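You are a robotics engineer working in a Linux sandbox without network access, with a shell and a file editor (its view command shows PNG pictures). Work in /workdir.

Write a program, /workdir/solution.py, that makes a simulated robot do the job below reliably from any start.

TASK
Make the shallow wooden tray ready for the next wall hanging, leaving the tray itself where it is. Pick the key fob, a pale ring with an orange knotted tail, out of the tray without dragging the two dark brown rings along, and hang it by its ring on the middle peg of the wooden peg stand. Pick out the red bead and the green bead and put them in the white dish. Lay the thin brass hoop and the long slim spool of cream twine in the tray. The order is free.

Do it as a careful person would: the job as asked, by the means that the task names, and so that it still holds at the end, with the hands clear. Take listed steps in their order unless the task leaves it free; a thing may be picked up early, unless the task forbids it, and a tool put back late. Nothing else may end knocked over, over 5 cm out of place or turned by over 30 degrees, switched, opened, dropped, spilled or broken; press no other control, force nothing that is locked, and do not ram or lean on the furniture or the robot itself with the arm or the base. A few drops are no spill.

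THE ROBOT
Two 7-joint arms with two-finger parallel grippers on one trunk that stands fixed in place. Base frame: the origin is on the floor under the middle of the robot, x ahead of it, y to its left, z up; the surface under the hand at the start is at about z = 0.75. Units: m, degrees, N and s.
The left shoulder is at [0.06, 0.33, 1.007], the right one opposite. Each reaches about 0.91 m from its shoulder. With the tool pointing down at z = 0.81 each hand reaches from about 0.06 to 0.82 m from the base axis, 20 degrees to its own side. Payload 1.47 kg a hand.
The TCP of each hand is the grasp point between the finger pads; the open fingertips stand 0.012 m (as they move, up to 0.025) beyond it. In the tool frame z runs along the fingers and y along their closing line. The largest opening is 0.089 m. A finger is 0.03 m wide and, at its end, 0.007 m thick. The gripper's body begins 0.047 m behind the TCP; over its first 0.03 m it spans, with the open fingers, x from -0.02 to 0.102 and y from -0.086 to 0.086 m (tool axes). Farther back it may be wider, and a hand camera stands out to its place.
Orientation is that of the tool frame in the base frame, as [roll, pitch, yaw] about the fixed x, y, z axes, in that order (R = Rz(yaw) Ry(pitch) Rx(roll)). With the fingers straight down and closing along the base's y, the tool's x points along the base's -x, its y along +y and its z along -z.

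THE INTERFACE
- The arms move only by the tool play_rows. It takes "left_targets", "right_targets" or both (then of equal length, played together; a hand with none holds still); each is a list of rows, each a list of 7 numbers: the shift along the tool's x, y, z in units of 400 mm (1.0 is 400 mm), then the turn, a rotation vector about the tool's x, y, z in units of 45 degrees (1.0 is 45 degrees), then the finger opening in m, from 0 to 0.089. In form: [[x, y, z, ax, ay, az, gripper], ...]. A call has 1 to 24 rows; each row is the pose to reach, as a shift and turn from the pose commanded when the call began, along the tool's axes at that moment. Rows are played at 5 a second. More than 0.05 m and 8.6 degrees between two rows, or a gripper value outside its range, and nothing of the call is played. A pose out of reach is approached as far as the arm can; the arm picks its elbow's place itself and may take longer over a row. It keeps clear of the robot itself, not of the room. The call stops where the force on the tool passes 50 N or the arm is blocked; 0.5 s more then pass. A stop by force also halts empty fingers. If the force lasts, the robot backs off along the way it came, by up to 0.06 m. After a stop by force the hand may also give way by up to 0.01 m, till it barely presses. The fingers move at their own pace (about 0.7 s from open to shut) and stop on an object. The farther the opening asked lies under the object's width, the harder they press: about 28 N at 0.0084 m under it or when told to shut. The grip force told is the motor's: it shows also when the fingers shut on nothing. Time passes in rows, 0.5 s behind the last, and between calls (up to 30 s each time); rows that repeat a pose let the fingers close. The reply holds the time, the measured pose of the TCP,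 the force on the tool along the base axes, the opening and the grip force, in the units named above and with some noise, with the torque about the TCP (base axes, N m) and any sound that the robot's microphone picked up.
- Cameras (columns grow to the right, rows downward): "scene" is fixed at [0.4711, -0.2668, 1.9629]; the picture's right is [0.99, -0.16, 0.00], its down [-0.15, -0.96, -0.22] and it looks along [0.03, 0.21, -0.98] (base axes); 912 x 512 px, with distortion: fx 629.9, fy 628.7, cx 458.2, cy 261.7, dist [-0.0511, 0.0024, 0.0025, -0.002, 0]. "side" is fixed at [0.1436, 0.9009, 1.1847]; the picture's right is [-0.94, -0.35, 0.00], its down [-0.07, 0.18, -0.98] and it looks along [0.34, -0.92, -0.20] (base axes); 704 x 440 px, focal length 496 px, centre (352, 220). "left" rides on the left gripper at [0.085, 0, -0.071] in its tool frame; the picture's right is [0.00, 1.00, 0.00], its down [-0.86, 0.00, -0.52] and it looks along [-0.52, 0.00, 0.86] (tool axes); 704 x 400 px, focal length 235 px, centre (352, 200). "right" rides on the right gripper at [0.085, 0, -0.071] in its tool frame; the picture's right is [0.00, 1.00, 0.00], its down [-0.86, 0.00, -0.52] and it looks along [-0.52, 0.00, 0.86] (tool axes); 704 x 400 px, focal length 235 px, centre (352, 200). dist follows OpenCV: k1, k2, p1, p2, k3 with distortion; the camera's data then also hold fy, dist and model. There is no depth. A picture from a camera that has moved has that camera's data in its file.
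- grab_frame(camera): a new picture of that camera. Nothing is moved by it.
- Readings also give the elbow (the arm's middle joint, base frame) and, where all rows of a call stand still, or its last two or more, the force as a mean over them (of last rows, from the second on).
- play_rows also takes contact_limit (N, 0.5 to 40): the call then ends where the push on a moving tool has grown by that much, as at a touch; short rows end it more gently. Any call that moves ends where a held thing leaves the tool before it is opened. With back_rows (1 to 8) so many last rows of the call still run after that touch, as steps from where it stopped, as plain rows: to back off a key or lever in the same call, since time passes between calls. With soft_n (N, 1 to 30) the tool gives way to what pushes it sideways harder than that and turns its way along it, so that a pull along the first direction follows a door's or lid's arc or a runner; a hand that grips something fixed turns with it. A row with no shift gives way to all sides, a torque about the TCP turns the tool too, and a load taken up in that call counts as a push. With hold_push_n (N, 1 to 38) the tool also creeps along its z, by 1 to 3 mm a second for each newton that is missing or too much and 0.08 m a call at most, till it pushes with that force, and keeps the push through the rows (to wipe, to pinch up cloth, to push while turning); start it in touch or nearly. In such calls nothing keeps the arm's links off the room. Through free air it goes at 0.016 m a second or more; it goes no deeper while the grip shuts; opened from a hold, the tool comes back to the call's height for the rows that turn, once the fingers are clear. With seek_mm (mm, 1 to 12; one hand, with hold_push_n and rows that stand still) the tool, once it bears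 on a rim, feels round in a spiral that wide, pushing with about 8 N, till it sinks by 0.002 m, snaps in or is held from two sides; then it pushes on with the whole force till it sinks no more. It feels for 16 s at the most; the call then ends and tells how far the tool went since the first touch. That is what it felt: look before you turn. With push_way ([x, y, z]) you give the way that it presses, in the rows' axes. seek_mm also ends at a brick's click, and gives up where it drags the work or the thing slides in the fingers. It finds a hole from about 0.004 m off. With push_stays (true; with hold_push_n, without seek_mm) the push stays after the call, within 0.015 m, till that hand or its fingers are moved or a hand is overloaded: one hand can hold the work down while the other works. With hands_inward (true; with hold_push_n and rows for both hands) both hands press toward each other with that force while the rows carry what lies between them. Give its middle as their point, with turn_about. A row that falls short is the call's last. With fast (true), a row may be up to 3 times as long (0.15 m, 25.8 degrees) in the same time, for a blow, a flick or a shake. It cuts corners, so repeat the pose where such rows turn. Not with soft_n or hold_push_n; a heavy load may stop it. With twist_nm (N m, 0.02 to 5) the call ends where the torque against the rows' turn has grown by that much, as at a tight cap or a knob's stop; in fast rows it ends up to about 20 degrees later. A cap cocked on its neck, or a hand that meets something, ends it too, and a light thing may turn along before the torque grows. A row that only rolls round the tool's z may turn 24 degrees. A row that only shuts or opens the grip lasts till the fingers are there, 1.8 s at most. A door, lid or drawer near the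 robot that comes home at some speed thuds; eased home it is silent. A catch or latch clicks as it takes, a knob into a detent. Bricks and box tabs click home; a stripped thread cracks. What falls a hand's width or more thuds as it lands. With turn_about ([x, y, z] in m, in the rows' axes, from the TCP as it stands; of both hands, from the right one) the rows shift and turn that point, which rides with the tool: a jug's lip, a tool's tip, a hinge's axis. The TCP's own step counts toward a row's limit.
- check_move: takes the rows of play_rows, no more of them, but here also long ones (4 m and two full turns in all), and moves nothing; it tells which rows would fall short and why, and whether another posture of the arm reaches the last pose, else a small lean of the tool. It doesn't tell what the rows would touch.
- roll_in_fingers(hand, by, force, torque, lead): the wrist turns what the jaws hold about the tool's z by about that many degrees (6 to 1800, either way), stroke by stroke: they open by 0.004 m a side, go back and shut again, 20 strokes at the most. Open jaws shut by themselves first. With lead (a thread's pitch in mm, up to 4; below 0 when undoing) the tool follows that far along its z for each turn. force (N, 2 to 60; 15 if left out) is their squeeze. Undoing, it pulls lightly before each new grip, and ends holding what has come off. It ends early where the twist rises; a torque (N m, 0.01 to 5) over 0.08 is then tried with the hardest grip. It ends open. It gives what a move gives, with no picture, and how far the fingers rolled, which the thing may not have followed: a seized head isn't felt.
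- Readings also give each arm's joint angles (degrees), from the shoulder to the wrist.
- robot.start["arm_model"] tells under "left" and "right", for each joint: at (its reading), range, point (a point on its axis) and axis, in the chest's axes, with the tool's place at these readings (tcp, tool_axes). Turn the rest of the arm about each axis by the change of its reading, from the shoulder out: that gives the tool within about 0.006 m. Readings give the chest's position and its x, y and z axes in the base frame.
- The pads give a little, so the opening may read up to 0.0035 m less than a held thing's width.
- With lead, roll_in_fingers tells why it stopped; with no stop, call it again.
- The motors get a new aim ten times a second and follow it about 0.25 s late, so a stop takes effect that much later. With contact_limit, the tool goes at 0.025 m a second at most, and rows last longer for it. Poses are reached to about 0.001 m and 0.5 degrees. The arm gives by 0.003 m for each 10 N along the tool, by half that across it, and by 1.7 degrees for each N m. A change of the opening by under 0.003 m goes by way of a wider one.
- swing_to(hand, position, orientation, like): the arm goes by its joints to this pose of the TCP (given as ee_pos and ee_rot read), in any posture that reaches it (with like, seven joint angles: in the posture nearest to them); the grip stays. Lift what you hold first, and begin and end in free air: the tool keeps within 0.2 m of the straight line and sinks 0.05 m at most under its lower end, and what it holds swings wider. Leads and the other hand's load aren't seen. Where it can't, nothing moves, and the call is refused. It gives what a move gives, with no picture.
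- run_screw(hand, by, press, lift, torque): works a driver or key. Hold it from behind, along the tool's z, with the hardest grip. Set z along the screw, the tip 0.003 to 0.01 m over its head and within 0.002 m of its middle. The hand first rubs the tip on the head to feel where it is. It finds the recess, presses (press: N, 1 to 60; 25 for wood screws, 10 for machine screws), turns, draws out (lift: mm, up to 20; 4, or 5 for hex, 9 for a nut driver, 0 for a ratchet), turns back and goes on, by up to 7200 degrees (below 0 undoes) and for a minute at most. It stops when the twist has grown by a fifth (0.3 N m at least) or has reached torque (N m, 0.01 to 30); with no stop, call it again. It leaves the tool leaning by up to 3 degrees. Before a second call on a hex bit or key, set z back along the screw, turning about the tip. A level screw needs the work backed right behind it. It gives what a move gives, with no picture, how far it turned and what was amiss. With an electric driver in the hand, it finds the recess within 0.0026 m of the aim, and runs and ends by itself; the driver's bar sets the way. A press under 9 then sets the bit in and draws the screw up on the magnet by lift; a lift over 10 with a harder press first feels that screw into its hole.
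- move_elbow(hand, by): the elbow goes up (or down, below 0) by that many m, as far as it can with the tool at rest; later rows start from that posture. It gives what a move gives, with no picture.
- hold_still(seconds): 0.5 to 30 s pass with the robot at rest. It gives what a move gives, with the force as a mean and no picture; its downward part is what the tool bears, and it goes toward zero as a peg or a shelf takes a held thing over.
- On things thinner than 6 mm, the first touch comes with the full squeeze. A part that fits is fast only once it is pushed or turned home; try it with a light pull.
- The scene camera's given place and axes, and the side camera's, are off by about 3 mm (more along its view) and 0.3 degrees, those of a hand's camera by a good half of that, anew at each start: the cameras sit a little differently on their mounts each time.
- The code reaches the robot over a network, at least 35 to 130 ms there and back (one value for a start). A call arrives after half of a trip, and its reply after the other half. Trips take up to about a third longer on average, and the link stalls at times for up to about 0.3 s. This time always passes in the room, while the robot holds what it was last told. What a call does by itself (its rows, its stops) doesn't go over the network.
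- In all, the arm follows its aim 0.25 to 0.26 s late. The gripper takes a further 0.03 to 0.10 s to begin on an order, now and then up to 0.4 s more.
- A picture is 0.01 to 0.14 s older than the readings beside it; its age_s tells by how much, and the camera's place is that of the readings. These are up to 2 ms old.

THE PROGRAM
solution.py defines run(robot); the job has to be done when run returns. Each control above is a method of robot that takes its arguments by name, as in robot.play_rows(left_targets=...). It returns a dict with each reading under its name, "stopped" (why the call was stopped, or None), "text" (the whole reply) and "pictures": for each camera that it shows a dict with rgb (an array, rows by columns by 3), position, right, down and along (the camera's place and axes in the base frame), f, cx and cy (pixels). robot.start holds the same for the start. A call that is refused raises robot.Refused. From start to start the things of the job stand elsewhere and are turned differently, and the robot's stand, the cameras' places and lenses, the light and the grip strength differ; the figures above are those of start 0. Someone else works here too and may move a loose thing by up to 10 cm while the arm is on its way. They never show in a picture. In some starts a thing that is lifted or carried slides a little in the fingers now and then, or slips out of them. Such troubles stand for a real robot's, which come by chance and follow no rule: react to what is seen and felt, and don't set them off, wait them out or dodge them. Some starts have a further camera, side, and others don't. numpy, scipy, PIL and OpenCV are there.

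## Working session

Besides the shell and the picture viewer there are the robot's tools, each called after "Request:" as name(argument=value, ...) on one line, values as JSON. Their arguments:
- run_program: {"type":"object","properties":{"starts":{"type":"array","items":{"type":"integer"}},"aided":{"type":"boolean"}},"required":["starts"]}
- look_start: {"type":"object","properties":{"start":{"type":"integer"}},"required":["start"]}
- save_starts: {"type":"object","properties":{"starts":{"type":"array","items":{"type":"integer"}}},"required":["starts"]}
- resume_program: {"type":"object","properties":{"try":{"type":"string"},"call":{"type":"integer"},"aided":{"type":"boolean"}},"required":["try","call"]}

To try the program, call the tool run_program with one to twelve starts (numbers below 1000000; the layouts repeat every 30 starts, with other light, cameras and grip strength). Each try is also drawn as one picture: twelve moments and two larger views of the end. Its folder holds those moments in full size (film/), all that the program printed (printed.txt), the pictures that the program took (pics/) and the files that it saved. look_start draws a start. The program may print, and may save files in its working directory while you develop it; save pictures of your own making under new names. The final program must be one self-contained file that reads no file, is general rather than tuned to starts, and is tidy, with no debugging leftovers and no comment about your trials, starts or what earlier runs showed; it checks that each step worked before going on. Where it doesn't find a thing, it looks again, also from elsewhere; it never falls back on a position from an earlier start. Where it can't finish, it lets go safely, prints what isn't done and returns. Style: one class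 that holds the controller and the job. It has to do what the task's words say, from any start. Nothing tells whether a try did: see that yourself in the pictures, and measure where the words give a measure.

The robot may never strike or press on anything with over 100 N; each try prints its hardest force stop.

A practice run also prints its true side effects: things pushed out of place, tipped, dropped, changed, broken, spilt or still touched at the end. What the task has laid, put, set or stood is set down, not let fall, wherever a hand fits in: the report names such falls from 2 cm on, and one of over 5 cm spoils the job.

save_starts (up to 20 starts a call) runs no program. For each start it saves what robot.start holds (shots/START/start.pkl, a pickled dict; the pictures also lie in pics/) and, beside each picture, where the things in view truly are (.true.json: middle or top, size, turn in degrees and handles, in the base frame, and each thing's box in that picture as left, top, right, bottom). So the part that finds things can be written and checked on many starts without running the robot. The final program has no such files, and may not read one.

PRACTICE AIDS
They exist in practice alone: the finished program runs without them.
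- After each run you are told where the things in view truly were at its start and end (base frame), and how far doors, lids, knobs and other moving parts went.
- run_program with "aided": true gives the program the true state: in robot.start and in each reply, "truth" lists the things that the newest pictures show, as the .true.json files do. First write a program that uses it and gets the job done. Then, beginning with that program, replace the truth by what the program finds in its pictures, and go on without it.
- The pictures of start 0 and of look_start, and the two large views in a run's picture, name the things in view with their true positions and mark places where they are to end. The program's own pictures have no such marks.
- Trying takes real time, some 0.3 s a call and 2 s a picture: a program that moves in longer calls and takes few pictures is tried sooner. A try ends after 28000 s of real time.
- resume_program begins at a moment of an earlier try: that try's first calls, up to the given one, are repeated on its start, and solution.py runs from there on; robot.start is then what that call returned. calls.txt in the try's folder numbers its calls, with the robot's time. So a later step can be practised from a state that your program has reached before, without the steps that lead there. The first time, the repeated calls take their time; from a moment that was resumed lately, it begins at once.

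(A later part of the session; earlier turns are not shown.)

```bash
cd /workdir; ls; ls dev; cat dev/build.sh; wc -l dev/job.py; sed -n 1,330p dev/job.py
```

```text
dev
pics
runs
shots
solution.py
start0
base.py
build.sh
build_inject.sh
cast.pkl
data.py
debug.py
debug_names.py
exp1.py
exp2.py
exp3.py
exp4.py
fk.py
geo.py
head.py
hs.pkl
inject.py
job.py
job_v1.py
job_v2.py
job_v3.py
job_v4.py
m1.png
m2.png
mask_left.png
mask_right.png
mk_spool.py
mont.py
off.py
pm.py
pm2.py
ring_set.pkl
scan.py
see.py
spool_set.pkl
stale.py
stand_set.pkl
stub.py
t1.py
t10.py
t11.py
t12.py
t13.py
t14.py
t15.py
t16.py
t17.py
t18.py
t19.py
t2.py
t20.py
t21.py
t22.py
t23.py
t24.py
t25.py
t26.py
t27.py
t28.py
t3.py
t4.py
t5.py
t6.py
t7.py
t8.py
t9.py
t_cast.py
t_cast2.py
t_hs.py
t_hs2.py
t_hs3.py
t_plan.py
t_sp.py
t_sp4.py
t_sp5.py
t_sp_vis.py
t_tray.py
t_wb.py
truth.py
vis_test.py
vision.py
#!/bin/sh
cd /workdir/dev && if [ "$1" = final ]; then cp job.py ../solution.py; else cat job.py debug.py > ../solution.py; fi; python3 -m py_compile ../solution.py && rm -rf ../__pycache__
1009 dev/job.py
"""Ready the tray: beads into the dish, key fob onto the middle peg, hoop and spool into the tray.

Places on the table are complex numbers x + iy in the base frame (m); angles are in degrees.
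A hand's attitude is a heading (the way its camera side points) and a tilt (0 down, 90 level).
"""
import math

import cv2
import numpy as np
from scipy import ndimage, optimize
from scipy.spatial.transform import Rotation


def unit(degrees):
    return np.exp(1j * np.radians(degrees))


def bearing(way):
    return np.angle(way, deg=True)


def xyz(place, z):
    return np.stack(np.broadcast_arrays(np.real(place), np.imag(place), z), -1)


def circle(*radii, count=72):
    """Points on circles round the origin."""
    return np.outer(radii, unit(np.arange(count) * 360 / count)).ravel()


def grid(xs, ys):
    return np.add.outer(np.asarray(xs), 1j * np.asarray(ys)).ravel()


def rectangle(half, count=24):
    """Points on a rectangle round the origin: first its two sides along x, then the two along y."""
    along = np.linspace(-1, 1, count)
    return np.r_[grid(half[0] * along, (-half[1], half[1])), grid((-half[0], half[0]), half[1] * along)]


def attitude(heading, tilt):
    return Rotation.from_euler('ZY', (heading, -tilt), degrees=True).as_matrix() @ np.diag([1, -1, -1])


def fingertip(opening):
    """How far the fingertips stand beyond the TCP: the fingers swing on links."""
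    return math.sqrt(0.055 ** 2 - (opening / 2 - 0.009) ** 2) - 0.030


# Shapes of the things
TABLE = 0.75
FLOOR = TABLE + 0.005  # of the tray and of the dish
TRAY_OUTER, TRAY_INNER, TRAY_RIM = (0.125, 0.085), (0.119, 0.079), TABLE + 0.026
DISH_RADIUS, DISH_FLAT, DISH_RIM = 0.0825, 0.06, TABLE + 0.033
BEAD_RADIUS, HOOP_RADIUS, SPOOL_HALF, SPOOL_RADIUS = 0.012, 0.059, 0.0755, 0.019
RING_RADIUS, RING_TUBE, TAIL_WIDTH, TAIL_END = 0.024, 0.005, 0.0148, 0.112
DARK_RINGS = {'large ring': 0.0295, 'small ring': 0.024}
FLAT = ('fob', 'hoop', *DARK_RINGS)
PEG_LENGTH, PEG_HEIGHT, PLATE_TOP = 0.072, TABLE + 0.387, TABLE + 0.018
OUTLINES = {
    'tray': np.r_[rectangle(TRAY_INNER, 80), rectangle(TRAY_OUTER, 80)],
    'dish': circle(DISH_FLAT, 0.07, DISH_RADIUS, count=120),
    'stand': rectangle((0.08, 0.16), 80) - 0.014,
    'red bead': circle(0.005, BEAD_RADIUS, count=16),
    'green bead': circle(0.005, BEAD_RADIUS, count=16),
    'fob': np.r_[circle(RING_RADIUS + RING_TUBE), rectangle((0.044, TAIL_WIDTH / 2)) - 0.068],
    'hoop': circle(HOOP_RADIUS + 0.002),
    'spool': np.r_[grid(np.linspace(-1, 1, 24) * SPOOL_HALF, (-SPOOL_RADIUS, SPOOL_RADIUS)),
                   grid((-SPOOL_HALF, SPOOL_HALF), (-0.01, 0, 0.01))],
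    **{name: circle(radius - RING_TUBE, radius + RING_TUBE) for name, radius in DARK_RINGS.items()}}

# How each kind is gripped: the opening before, the widths that tell of a good hold, the opening that
# lets it go, the TCP's height over the ground, the tilt, and where its middle may lie from the TCP.
# The hoop is held well only when its curve is wedged across the whole width of the pads.
GRIPS = {
    'bead': dict(opening=0.044, widths=(0.017, 0.028), release=0.032, height=0.029, tilt=0,
                 offsets=(0, 0.005, -0.005, 0.009, -0.009)),
    'fob': dict(opening=0.034, widths=(0.005, 0.018), release=0.04, height=0.0245, tilt=0, offsets=(0.048,)),
    'hoop': dict(opening=0.02, widths=(0.0061, 0.01), release=0.015, height=0.025, tilt=0,
                 offsets=(1j * HOOP_RADIUS, -1j * HOOP_RADIUS)),
    'spool': dict(opening=0.056, widths=(0.03, 0.043), release=0.05, height=0.035, tilt=15, offsets=(0,))}

# The match that counts as a sighting, and the colour that the pictures are balanced to
CLOTH_TINT = np.array([1.03, 1, 0.955])
SURE = {'tray': 0.58, 'dish': 0.5, 'stand': 0.4, 'ring': 0.6, 'bead': 0.55, 'fob': 0.58, 'hoop': 0.4, 'spool': 0.65}

# The robot's places
HANDS = ('left', 'right')
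CAMERA = np.array([0.085, 0, -0.071])
OPEN, WRIST_RANGE = 0.089, 160
CARRY, LOW_VIEW, HIGH_VIEW, OVERHEAD = TABLE + 0.078, TABLE + 0.115, TABLE + 0.24, TABLE + 0.35
REST = {'left': 0.38 + 0.44j, 'right': 0.38 - 0.44j}
LOOKOUTS = (0.4 - 0.25j, 0.42 + 0.25j, 0.3 + 0j)
WORK_MIDDLE, WORK_HALF = 0.55 + 0j, 0.6
ATTEMPTS = 8


def kind(name):
    return name.split()[-1]


class TrayJob:
    """Finds each thing with the hand cameras, moves it, and looks again until it lies where it should."""

    def __init__(self, robot):
        self.robot = robot
        self.reading = robot.start
        self.shoulder = {hand: complex(*robot.start['arm_model'][hand]['point'][0][:2]) for hand in HANDS}
        self.commanded = {hand: self.pose(hand) for hand in HANDS}
        self.opening = dict.fromkeys(HANDS, OPEN)
        self.rest_joints = {}
        self.hand = None  # the one that is away from its rest
        self.held = None  # what it holds, how, and where that was taken
        self.things = {}  # last known poses
        self.fallen = None  # what has slipped out of the fingers and not been taken up again
        self.on_peg = False  # the fob, as far as is known
        self.gains = {camera: self.white_balance(pic['rgb']) for camera, pic in robot.start['pictures'].items()}
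        self.overview = [self.develop(hand, robot.start['pictures'][hand]) for hand in HANDS]

    # ------------------------------------------------------------------ the job

    def run(self):
        steps = ('red bead', 'green bead', 'fob', 'hoop', 'spool')
        try:
            self.survey()
            undone = [name for name in steps if not self.put_away(name)]
            undone += [name for name in reversed(steps) if name not in undone and not self.put_away(name)]
            self.use(None)
        except (LookupError, RuntimeError, self.robot.Refused) as trouble:
            print(f'The job is not done: {trouble}.')
            self.back_off()
        else:
            print(f"Not in its place: {', '.join(undone)}." if undone else 'All is in its place.')

    def survey(self):
        """Turn both hands to their rests, and find the stand, the tray and the dish."""
        for hand in HANDS:
            self.move(hand, REST[hand], OVERHEAD, 0, 15)
            self.rest_joints[hand] = self.reading[hand + '_joint angles']
        stand = self.find_stand(self.overview, 0.7 + 0j, 0.36)[0]
        for lookout in LOOKOUTS:
            if stand['score'] > 0.6 * SURE['stand']:
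                break
            self.travel(self.use(self.nearer_hand(lookout)), lookout, OVERHEAD, 0, 60)
            stand = self.find_stand([self.look(self.hand)], 0.7 + 0j, 0.36)[0]
        self.things['stand'] = stand
        for name in ('dish', 'tray'):
            self.locate(name)

    def put_away(self, name):
        """Bring a thing to its place, unless it is seen there. Tells whether it is there."""
        for attempt in range(ATTEMPTS + 1):
            try:
                if not self.held and self.is_in_place(name):
                    return True
                if attempt < ATTEMPTS:
                    if not self.held:
                        self.pick(name)
                    {'bead': self.lay_in_dish, 'fob': self.hang}.get(kind(name), self.lay_in_tray)()
            except LookupError as trouble:
                print(f'{name}: {trouble}.')
                break
            except (RuntimeError, self.robot.Refused) as trouble:
                print(f'{name}: {trouble}.')
                self.back_off()
        self.put_back()
        if self.held:
            raise RuntimeError(f'the {name} cannot be laid down')
        return False

    def is_in_place(self, name):
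        if name == 'fob':
            self.on_peg = self.on_peg and self.fob_hangs()
            if self.on_peg:
                return True
        self.locate(name)
        if kind(name) == 'bead':
            return abs(self.things[name]['at'] - self.things['dish']['at']) < DISH_FLAT + 0.005
        return name not in ('fob', self.fallen) and self.inside('tray', self.outline(name), TRAY_OUTER).all()

    def pick(self, name):
        grip, self.fallen = GRIPS[kind(name)], None
        hand = self.use(self.hand_for(name, self.things[name]['at']))
        heading, offset = self.plan_grasp(name)
        self.opening[hand] = grip['opening']
        self.travel(hand, self.things[name]['at'] - offset * unit(heading), CARRY, heading, grip['tilt'])
        seen = self.things[name]['at']
        if not self.spot(name, self.look(hand), seen, 0.04 if name == 'spool' else 0.02, strictness=0.85):
            raise RuntimeError('no longer where it was seen')
        if name == 'spool':  # from here its near end shows too poorly to tell the place along its length
            way = unit(self.things[name]['angle'])
            self.things[name]['at'] -= ((self.things[name]['at'] - seen) / way).real * way
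        if name in ('fob', 'spool'):
            heading, offset = self.plan_grasp(name, heading)

        # The hoop is pinched at neighbouring places until the width tells that its wire is well wedged.
        for tries, heading in enumerate(heading + np.tile((0, 10, -10), 2)):
            place = self.things[name]['at'] - offset * unit(heading)
            self.close_on(name, place, heading)
            if name != 'hoop' or not 0.003 < self.width(hand) < 0.0075 - 0.0002 * tries:
                break
        self.held = dict(name=name, offset=offset, angle=self.things[name]['angle'] - heading,
                         taken=(place, heading, grip['tilt']))
        del self.things[name]
        self.check_hold()
        self.move(hand, place, self.carry_height(), heading, grip['tilt'], step=0.012, still=0)

    def close_on(self, name, place, heading):
        """Sink over a thing and shut the fingers.

        Flat things are taken with the fingertips on the ground, and what lies across a rim just above that.
        """
        hand, grip = self.hand, GRIPS[kind(name)]
        z = self.ground(place) + grip['height']
        if self.opening[hand] != grip['opening']:
            self.set_opening(hand, grip['opening'])
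        self.move(hand, place, max(self.stance(hand)[2], z + 0.003), heading, grip['tilt'])
        reached = self.lower(hand, z - 0.008 * (name in ('fob', 'hoop')))
        if reached > z + 0.006:
            rims = self.clearance(np.r_[self.outline('tray'), self.outline('dish')])
            if name not in ('fob', 'spool') or self.room(rims, place, heading, grip['opening']) > 0.006:
                raise RuntimeError('the fingers met something on the way down')
            self.move(hand, z=reached + 0.002 + fingertip(grip['widths'][0]) - fingertip(grip['opening']))
        elif name == 'hoop':
            self.move(hand, z=reached - 0.0015, still=2)
        self.set_opening(hand, 0)

    def lay_in_dish(self):
        pic = self.look_before_laying('dish', lambda z: self.view(self.things['dish']['at'], z, tilt=18))
        line = np.arange(-0.048, 0.049, 0.004)
        middles = self.things['dish']['at'] + grid(line, line)[abs(grid(line, line)) < DISH_FLAT - BEAD_RADIUS]
        self.lay_in('dish', *self.plan_spot(middles, self.dish_contents(pic), 0.01), GRIPS['bead']['tilt'])

    def lay_in_tray(self):
        tilt = GRIPS[self.held['name']]['tilt']

        def plan():
            tray = self.things['tray']
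            middles = grid(np.arange(-0.06, 0.061, 0.003), np.arange(-0.03, 0.031, 0.003))
            return self.plan_spot(tray['at'] + middles * unit(tray['angle']), [], 0.009)

        def look_down(z):
            place, heading = plan()
            self.travel(self.hand, place, z, heading, tilt)
            return self.look(self.hand)

        pic = self.look_before_laying('tray', look_down)
        self.find_rings(pic)
        if self.held['name'] == 'spool':
            self.held['offset'] = self.find_held_spool(pic)
        self.lay_in('tray', *plan(), tilt)

    def look_before_laying(self, name, look_from):
        """Make sure of where a vessel stands, from as low as will do. What the hand holds hides a part of it."""
        for z in (self.carry_height(), self.carry_height(), LOW_VIEW, HIGH_VIEW):
            pic, known = look_from(z), self.things[name]['at']
            for found in self.find(name, pic, known, 0.12)[:1]:
                if found['score'] > SURE[name]:
                    self.things[name] = found
                if found['score'] > 0.6 * SURE[name] and abs(found['at'] - known) < 0.024:
                    return pic
        self.put_back()
        self.locate(name)
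        raise RuntimeError(f'the {name} was not where it had been seen')

    def lay_in(self, vessel, place, heading, tilt):
        if not self.set_down(place, heading, tilt, leeway=0.014):
            self.put_back()
            self.locate(vessel)
            raise RuntimeError(f'it came to rest too high over the {vessel}')

    def set_down(self, place, heading, tilt, leeway=math.inf):
        """Lower the held thing until it rests; if that is low enough, let go and rise. Tells whether it was."""
        hand, grip = self.hand, GRIPS[kind(self.held['name'])]
        self.travel(hand, place, self.carry_height(), heading, tilt, still=0)
        z = self.ground(place) + grip['height']
        if self.lower(hand, z - 0.008) > z + leeway:
            return False
        self.forget_hold()
        self.set_opening(hand, grip['release'])
        self.move(hand, place, CARRY, heading, tilt, step=0.012)
        return True

    def put_back(self):
        """Lay the held thing, if any, down where it was taken."""
        for _ in range(3):
            try:
                if self.held:
                    self.set_down(*self.held['taken'])
            except (RuntimeError, self.robot.Refused) as trouble:
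                print(f'While laying it back: {trouble}.')
                self.back_off()

    def hang(self):
        hand, stand = self.hand, self.things['stand']
        ring = np.array([self.held['offset'].real, 0, 0.021])

        def ring_to(gap, z=PEG_HEIGHT, **options):
            stand = self.things['stand']
            tcp = xyz(stand['at'] - gap * unit(stand['angle']), z) - attitude(stand['angle'], 90) @ ring
            return self.move(hand, complex(*tcp[:2]), tcp[2], stand['angle'], 90, **options)

        if self.stance(hand)[4] < 45:
            self.travel(hand, stand['at'] - (0.26 + 0.05j) * unit(stand['angle']), CARRY, stand['angle'], 0)
        for gap, half in ((0.21 + 0.05j, 0.13), (0.13, 0.02)):
            ring_to(gap, step=0.025, still=2)
            pic = self.look(hand)
            if not self.spot('stand', pic, self.things['stand']['at'], half):
                raise RuntimeError('the stand is not where it was seen')
            ring = self.find_held_ring(pic)
        self.on_peg = True
        for aside in (0, 0.004, -0.008):
            ring[1] += aside
            ring_to(PEG_LENGTH + 0.025, step=0.015)
            if not ring_to(0.028, step=0.004, contact_limit=2):
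                break
        else:
            raise RuntimeError('the ring bumped against the peg')
        if not ring_to(0.028, PEG_HEIGHT - 0.028, step=0.002, still=0, contact_limit=2):
            ring_to(0.028)
            raise RuntimeError('the ring did not come to rest on the peg')
        self.held = None
        self.things['fob'] = dict(at=self.things['stand']['at'] - 0.05 * unit(stand['angle']), angle=0)
        self.set_opening(hand, GRIPS['fob']['release'])
        ring_to(0.2, PEG_HEIGHT - 0.012, step=0.02)

    def fob_hangs(self):
        """Look from the front for the orange tail under the middle peg."""
        hand, stand = self.use('right'), self.things['stand']
        self.opening[hand] = OPEN
```

```bash
cd /workdir; sed -n 330,700p dev/job.py
```

```text
        self.opening[hand] = OPEN
        self.travel(hand, stand['at'] - 0.22 * unit(stand['angle']), PEG_HEIGHT - 0.06, stand['angle'], 90)
        for _ in range(3):
            pic = self.look(hand)
            self.spot('stand', pic, self.things['stand']['at'], 0.12)
            if self.tail_under_peg(pic) > 0.6:
                return True
            self.move(hand, still=8)
        return False

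    def back_off(self):
        """Draw the hand back from whatever it was at."""
        if not self.hand:
            return
        x, y, z, _, tilt = self.stance(self.hand)
        try:
            if not self.held:
                self.set_opening(self.hand, max(self.opening[self.hand], self.width(self.hand) + 0.012))
            if tilt > 45:
                self.move(self.hand, complex(x, y) - self.intrusion(complex(x, y), 0.2), step=0.015)
            else:
                self.move(self.hand, z=max(z, CARRY), step=0.012)
        except (RuntimeError, self.robot.Refused) as trouble:
            print(f'While backing off: {trouble}.')

    # ------------------------------------------------------------------ what the hand holds

    def carry_height(self):
        """Just clear of the rims, so that what slips does not fall far."""
        return CARRY - 0.01 * (bool(self.held) and self.held['name'] == 'hoop')

    def check_hold(self):
        low, high = GRIPS[kind(self.held['name'])]['widths']
        if not low < self.width(self.hand) < high:
            if self.stance(self.hand)[2] > self.carry_height() - 0.01:
                self.fallen = self.held['name']
            self.forget_hold()
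            raise RuntimeError('the fingers do not hold it')

    def forget_hold(self):
        """Note the held thing as lying under the hand."""
        x, y, _, heading, _ = self.stance(self.hand)
        self.things[self.held['name']] = dict(at=complex(x, y) + self.held['offset'] * unit(heading),
                                              angle=heading + self.held['angle'])
        self.held = None

    # ------------------------------------------------------------------ planning

    def outline(self, name):
        return self.things[name]['at'] + OUTLINES[name] * unit(self.things[name]['angle'])

    def inside(self, name, places, half):
        local = (places - self.things[name]['at']) / unit(self.things[name]['angle'])
        return (abs(local.real) < half[0]) & (abs(local.imag) < half[1])

    def ground(self, place):
        """The height of what a thing at this place lies on."""
        if 'tray' in self.things and self.inside('tray', place, TRAY_INNER):
            return FLOOR
        if 'dish' in self.things and abs(place - self.things['dish']['at']) < DISH_RADIUS:
            return FLOOR
        return PLATE_TOP if self.inside('stand', place, (0.088, 0.16)) else TABLE

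    def intrusion(self, place, gap):
        """The shift by which a place lies nearer than gap to the stand's front."""
        stand = self.things['stand']
        local = (place - stand['at']) / unit(stand['angle'])
        return max(local.real + gap, 0) * (abs(local.imag) < 0.27) * unit(stand['angle'])

    def nearer_hand(self, place):
        return 'left' if place.imag > 0.15 else 'right'

    def hand_for(self, name, place):
        """The dish and the peg are the right hand's work, as far as it reaches."""
        if kind(name) not in ('hoop', 'spool') and abs(place - self.shoulder['right']) < 0.7:
            return 'right'
        return self.nearer_hand(place)

    def outward(self, place, hand=None):
        return bearing(place - self.shoulder[hand or self.hand])

    def headings(self, place, first, spacing):
        """Evenly spaced headings, held to what the wrist can take at this place."""
        outward = self.outward(place)
        return outward + np.clip(bearing(unit(np.arange(0, 360, spacing) + first - outward)), -WRIST_RANGE, WRIST_RANGE)

    @staticmethod
    def clearance(obstacles):
        """A function that gives the least distance of each row of places from the obstacles."""
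        def cells(places):
            mm = (places - WORK_MIDDLE) * 1000 + 700.5 + 700.5j
            return tuple(np.clip(part, 0, 1400).astype(int) for part in (mm.real, mm.imag))

        free = np.ones((1401, 1401), np.uint8)
        free[cells(obstacles)] = 0
        distance = cv2.distanceTransform(free, cv2.DIST_L2, cv2.DIST_MASK_PRECISE) / 1000
        return lambda places: distance[cells(places)].min(-1)

    def room(self, clearance, places, heading, opening):
        """The room left round the fingers, and between the upper hand and the stand."""
        places = np.asarray(places)[..., None]
        pads = opening / 2 + np.linspace(0, 0.011, 4)
        fingers = grid(np.linspace(-0.015, 0.015, 11), np.r_[pads, -pads])
        body = np.r_[grid((-0.04, 0.04), (-0.09, -0.04, 0, 0.04, 0.09)), grid((0.08, 0.125), (-0.04, 0, 0.04))]
        stand = self.things['stand']
        posts = stand['at'] + grid((0, 0.022), (-0.136, -0.114, 0.114, 0.136)) * unit(stand['angle'])
        return np.minimum(clearance(places + fingers * unit(heading)),
                          abs(places + np.subtract.outer(body * unit(heading), posts).ravel()).min(-1) - 0.03)

    def obstacles(self, *ignored):
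        return np.concatenate([self.outline(name) for name in self.things
                               if name not in ignored and not (name == 'fob' and self.on_peg)])

    def plan_grasp(self, name, near=None):
        """The heading and the side from which the fingers have the most room, with little turning.

        The hoop is best taken so that it points to the tray's free end: it creeps out of the pads on a long way.
        If it leans on something, it is taken at its foot.
        """
        thing, grip = self.things[name], GRIPS[kind(name)]
        wish = self.outward(thing['at']) if near is None else near
        clearances = self.clearance(self.obstacles(name)), self.clearance(self.obstacles(name, *FLAT))
        free_end = sum(self.things['tray']['at'] - self.things[ring]['at'] for ring in DARK_RINGS if ring in self.things)
        pointing = 0.4 * free_end + 0.1 * thing.get('lean', 0) * unit(thing['angle']) if name == 'hoop' else 0

        def worth(way):
            heading, reach = way[0], way[1] * unit(way[0])
            rooms = [self.room(clearance, thing['at'] - reach, heading, grip['opening']) for clearance in clearances]
            return (0.01 * np.sqrt(np.clip(rooms, 0, 0.015) / 0.015).sum() + (reach * np.conj(pointing)).real
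                    - 0.3 * abs(reach) - abs(heading - wish) * (1e-4 if name == 'spool' else 2e-5))

        headings = self.headings(thing['at'], thing['angle'], {'fob': 360, 'spool': 180}.get(name, 10))
        return max(((heading, offset) for heading in headings for offset in grip['offsets']), key=worth)

    def plan_spot(self, middles, contents, enough):
        """Where and how to set the held thing down, so that it and the opening fingers have room.

        The spool has to cross the hoop: with one end inside it, it still rests on the tray's floor.
        """
        name, offset = self.held['name'], self.held['offset']
        clearance = self.clearance(np.r_[self.obstacles('hoop'), contents])
        shape = OUTLINES[name] if name != 'hoop' else np.r_[OUTLINES[name], circle(0.03, count=12)]
        rings = [self.things[ring]['at'] for ring in DARK_RINGS if ring in self.things]
        plans, now = [], self.stance(self.hand)[3]
        for heading in self.headings(middles.mean(), now, 4 if name == 'spool' else 15):
            way, places = unit(heading + self.held['angle']), middles - offset * unit(heading)
            worth = np.minimum(clearance(middles[:, None] + shape * way).clip(max=enough),
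                               self.room(clearance, places, heading, GRIPS[kind(name)]['release']))
            if name == 'hoop' and rings:
                worth += 0.05 * abs(middles[:, None] - rings).min(1)
            elif name == 'spool' and 'hoop' in self.things:
                ends = middles[:, None] + np.array([-1, 1]) * SPOOL_HALF * way
                worth -= 0.05 * abs(ends - self.things['hoop']['at']).min(1)
            else:
                worth -= 0.01 * abs(middles - middles.mean())
            plans.append((worth.max() - 1e-5 * abs(heading - now), places[worth.argmax()], heading))
        return max(plans, key=lambda plan: plan[0])[1:]

    # ------------------------------------------------------------------ moving

    def pose(self, hand):
        return (np.array(self.reading[hand + '_ee_pos']),
                Rotation.from_euler('xyz', self.reading[hand + '_ee_rot'], degrees=True).as_matrix())

    def width(self, hand):
        return self.reading[hand + '_width']

    def stance(self, hand):
        """The commanded pose as x, y, z, heading and tilt, the heading counted the way the wrist is wound."""
        position, axes = self.commanded[hand]
        outward = self.outward(complex(*position[:2]), hand)
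        heading = outward + bearing(1j * complex(*axes[:2, 1]) / unit(outward))
        return np.r_[position, heading, math.degrees(math.atan2(axes[2, 0], -axes[2, 2]))]

    def move(self, hand, place=None, z=None, heading=None, tilt=None, step=0.04, still=1, **options):
        """Go in a straight line and stand for some rows. Tells whether a touch ended the move."""
        wanted = ((None, None) if place is None else (place.real, place.imag)) + (z, heading, tilt)
        end = np.array([old if new is None else new for old, new in zip(self.stance(hand), wanted)])

        def rows_left(step):
            return max(math.dist(self.stance(hand)[:3], end[:3]) / step, math.dist(self.stance(hand)[3:], end[3:]) / 7.5)

        while True:
            before = rows_left(0.03)
            steps = [*np.linspace(self.stance(hand), end, math.ceil(rows_left(step)) + 1)[1:], *[end] * still] or [end]
            stop = self.play(hand, [(q[:3], attitude(*q[3:])) for q in steps[:24]], **options)
            if 'as was asked' in stop:
                return True
            if 'left the tool' in stop:  # the grip's width has shown that it was only the spool's loose cord
                continue
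            if stop:
                raise RuntimeError(stop)
            if len(steps) <= 24 and rows_left(0.03) < 0.3:
                return False
            if rows_left(0.03) > before - 0.1:
                raise RuntimeError('the arm does not reach that far')

    def play(self, hand, poses, **options):
        """Play poses of the base frame and check the hold; gives the reason of a stop, if any."""
        position, axes = self.commanded[hand]
        rows = [np.r_[axes.T @ (point - position) / 0.4, Rotation.from_matrix(axes.T @ turn).as_rotvec(degrees=True) / 45,
                      self.opening[hand]].tolist() for point, turn in poses]
        self.reading = self.robot.play_rows(**{hand + '_targets': rows}, **options)
        stop, (position, axes) = self.reading['stopped'] or '', self.pose(hand)
        if not stop and math.dist(position, poses[-1][0]) < 0.012:
            position = (position + poses[-1][0]) / 2
            axes = Rotation.from_matrix([axes, poses[-1][1]]).mean().as_matrix()
        self.commanded[hand] = position, axes
        if self.held:
            self.check_hold()
        return stop

    def set_opening(self, hand, opening):
        self.opening[hand] = min(opening, OPEN)
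        self.move(hand, still=5)

    def lower(self, hand, z):
        """Sink ever more slowly to z or to a touch; gives the height reached."""
        if not self.move(hand, z=z + 0.016, step=0.005, still=0, contact_limit=2):
            self.move(hand, z=z, step=0.0025, still=0, contact_limit=2)
        return self.pose(hand)[0][2]

    def travel(self, hand, place, z, heading, tilt, still=2):
        """Go over the things on the table, and come to rest."""
        if self.stance(hand)[4] > 75 > tilt:
            self.swing_to_rest(hand)
        if self.stance(hand)[2] < self.carry_height() - 0.005:
            self.move(hand, z=self.carry_height(), step=0.012)
        self.move(hand, place, z, heading, tilt, step=0.035 if self.held else 0.04, still=still)

    def swing_to_rest(self, hand):
        """The level hand lays the elbow on its side; a straight move from there would wind up the wrist."""
        turn = Rotation.from_matrix(attitude(0, 15)).as_euler('xyz', degrees=True)
        try:
            self.reading = self.robot.swing_to(hand=hand, position=xyz(REST[hand], OVERHEAD).tolist(),
                                               orientation=turn.tolist(), like=self.rest_joints[hand])
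        except self.robot.Refused as trouble:
            print(f'The arm keeps its posture: {trouble}')
        self.commanded[hand] = self.pose(hand)

    def use(self, hand):
        """Only one hand is out at a time."""
        if self.hand not in (hand, None):
            self.travel(self.hand, REST[self.hand], OVERHEAD, 0, 15)
        self.hand = hand
        return hand

    # ------------------------------------------------------------------ looking for things

    def look(self, camera):
        return self.develop(camera, self.robot.grab_frame(camera=camera)['pictures'][camera])

    def view(self, target, z, tilt=25):
        """A picture that shows the target just over the fingers, taken clear of the stand."""
        target -= self.intrusion(target, 0.1)
        heading, distance = self.outward(target), abs(target - self.shoulder[self.hand])
        tilt *= np.interp(distance, (0.26, 0.4), (0, 1))
        ahead, _, rise = attitude(0, tilt) @ CAMERA
        back = ahead + (z + rise - TRAY_RIM) * math.tan(math.radians(tilt - 15))
        if not self.held:
            self.opening[self.hand] = OPEN
        self.travel(self.hand, target - back * unit(heading), z, heading, tilt)
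        return self.look(self.hand)

    def find(self, name, pic, near, half, ground=None):
        """Poses within half of near at which the picture may show the thing, the best first."""
        ground = self.ground(near) if ground is None else ground
        found = {'stand': lambda: self.find_stand([pic], near, half),
                 'tray': lambda: self.find_tray(pic, near, half),
                 'dish': lambda: self.find_dish(pic, near, half),
                 'bead': lambda: self.find_bead(pic, near, half, ground, red=name == 'red bead'),
                 'fob': lambda: self.find_fob(pic, near, half, ground),
                 'hoop': lambda: self.find_hoop(pic, near, half, ground),
                 'spool': lambda: self.find_spool(pic, near, half, ground)}[kind(name)]()
        return [thing for thing in found if abs(thing['at'] - near) < 1.42 * half]

    def spot(self, name, pic, near, half, strictness=1):
        """Note the thing's pose if the picture clearly shows it, and tell whether it does."""
        found = self.find(name, pic, near, half)
        seen = bool(found) and found[0]['score'] >= strictness * SURE[kind(name)]
        if seen:
            self.things[name] = found[0]
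        return seen

    def guesses(self, name):
        """Places worth a close look: where the thing was, then what ever wider views suggest."""
        def hints(pics, near, half):
            found = sorted((thing for pic in pics for thing in self.find(name, pic, near, half)),
                           key=lambda thing: -thing['score'])
            places = []
            for thing in found:
                if thing['score'] > 0.4 * SURE[kind(name)] and all(abs(thing['at'] - place) > 0.12 for place in places):
                    places.append(thing['at'])
            return places[:3]

        if name in self.things:
            last = self.things[name]['at']
            yield last
            yield from hints([self.view(last, HIGH_VIEW)], last, 0.25)
        else:
            yield from hints(self.overview, WORK_MIDDLE, WORK_HALF)
        for lookout in LOOKOUTS:
            self.use(self.nearer_hand(lookout))
            self.opening[self.hand] = OPEN
            self.travel(self.hand, lookout, OVERHEAD, 0, 30)
            yield from hints([self.look(self.hand)], WORK_MIDDLE, WORK_HALF)
        self.use(None)
        yield from hints([self.look('scene')], WORK_MIDDLE, WORK_HALF)

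    def locate(self, name):
        """Search until the thing is seen from close by, and take stock of what lies round it."""
        for guess in self.guesses(name):
            for _ in range(3):
                if not 0.17 < abs(guess - self.shoulder[self.hand_for(name, guess)]) < 0.85:
                    break
                self.use(self.hand_for(name, guess))
                pic = self.view(guess, LOW_VIEW)
                found = self.find(name, pic, guess, 0.12)
                if not found or found[0]['score'] < 0.6 * SURE[kind(name)]:
                    break
                if abs(found[0]['at'] - guess) > 0.04:
                    guess = found[0]['at']
                elif found[0]['score'] < SURE[kind(name)]:
                    break
                else:
                    self.things[name] = found[0]
                    return self.take_stock(pic, name)
        raise LookupError(f'the {name} is nowhere to be seen')

    def take_stock(self, pic, name):
        def close(other):
            return other in self.things and abs(self.things[other]['at'] - self.things[name]['at']) < 0.15

        for vessel in ('dish', 'tray'):
            if vessel != name and close(vessel):
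                self.spot(vessel, pic, self.things[vessel]['at'], 0.1)
        if close('tray'):
            self.find_rings(pic)
            for other in ('red bead', 'green bead', 'fob'):
                if other != name and (other not in self.things or close(other)):
                    self.spot(other, pic, self.things['tray']['at'], 0.12)

    # ------------------------------------------------------------------ pictures

    @staticmethod
    def project(pic, points):
        """Pixel columns and rows of points in the base frame."""
        rel = points - pic['position']
        depth = rel @ pic['along']
        x, y = (rel @ pic[axis] / np.maximum(depth, 0.01) for axis in ('right', 'down'))
        if 'dist' in pic:
            k1, k2, p1, p2, k3 = pic['dist']
            r2 = np.minimum(x * x + y * y, 2.0)
            gain = 1 + r2 * (k1 + r2 * (k2 + r2 * k3))
            x, y = (x * gain + 2 * p1 * x * y + p2 * (r2 + 2 * x * x),
                    y * gain + 2 * p2 * x * y + p1 * (r2 + 2 * y * y))
        columns = np.where(depth > 0.01, pic['f'] * x + pic['cx'] - 0.5, -1e4)
        return columns, pic.get('fy', pic['f']) * y + pic['cy'] - 0.5

    @staticmethod
    def white_balance(rgb):
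        """Gains against a camera's colour cast: they give the palest things in view the tint of plain cloth."""
        pixels = cv2.blur(rgb[:-100], (5, 5)).reshape(-1, 3)
        pixels = pixels[pixels.max(1) < 245]
        white = np.median(pixels[pixels.min(1) >= np.percentile(pixels.min(1), 92)], 0)
        return np.clip(CLOTH_TINT * white[1] / white, 0.88, 1.12)

    def develop(self, camera, pic):
        """Add the picture's Lab colours and a mask of what the gripper leaves free."""
        rgb = np.where(pic['rgb'].min(-1, keepdims=True) > 250, 1, pic['rgb'] * self.gains[camera] / 255).clip(0, 1)
        pic = dict(pic, lab=cv2.cvtColor(np.float32(rgb), cv2.COLOR_RGB2Lab),
```

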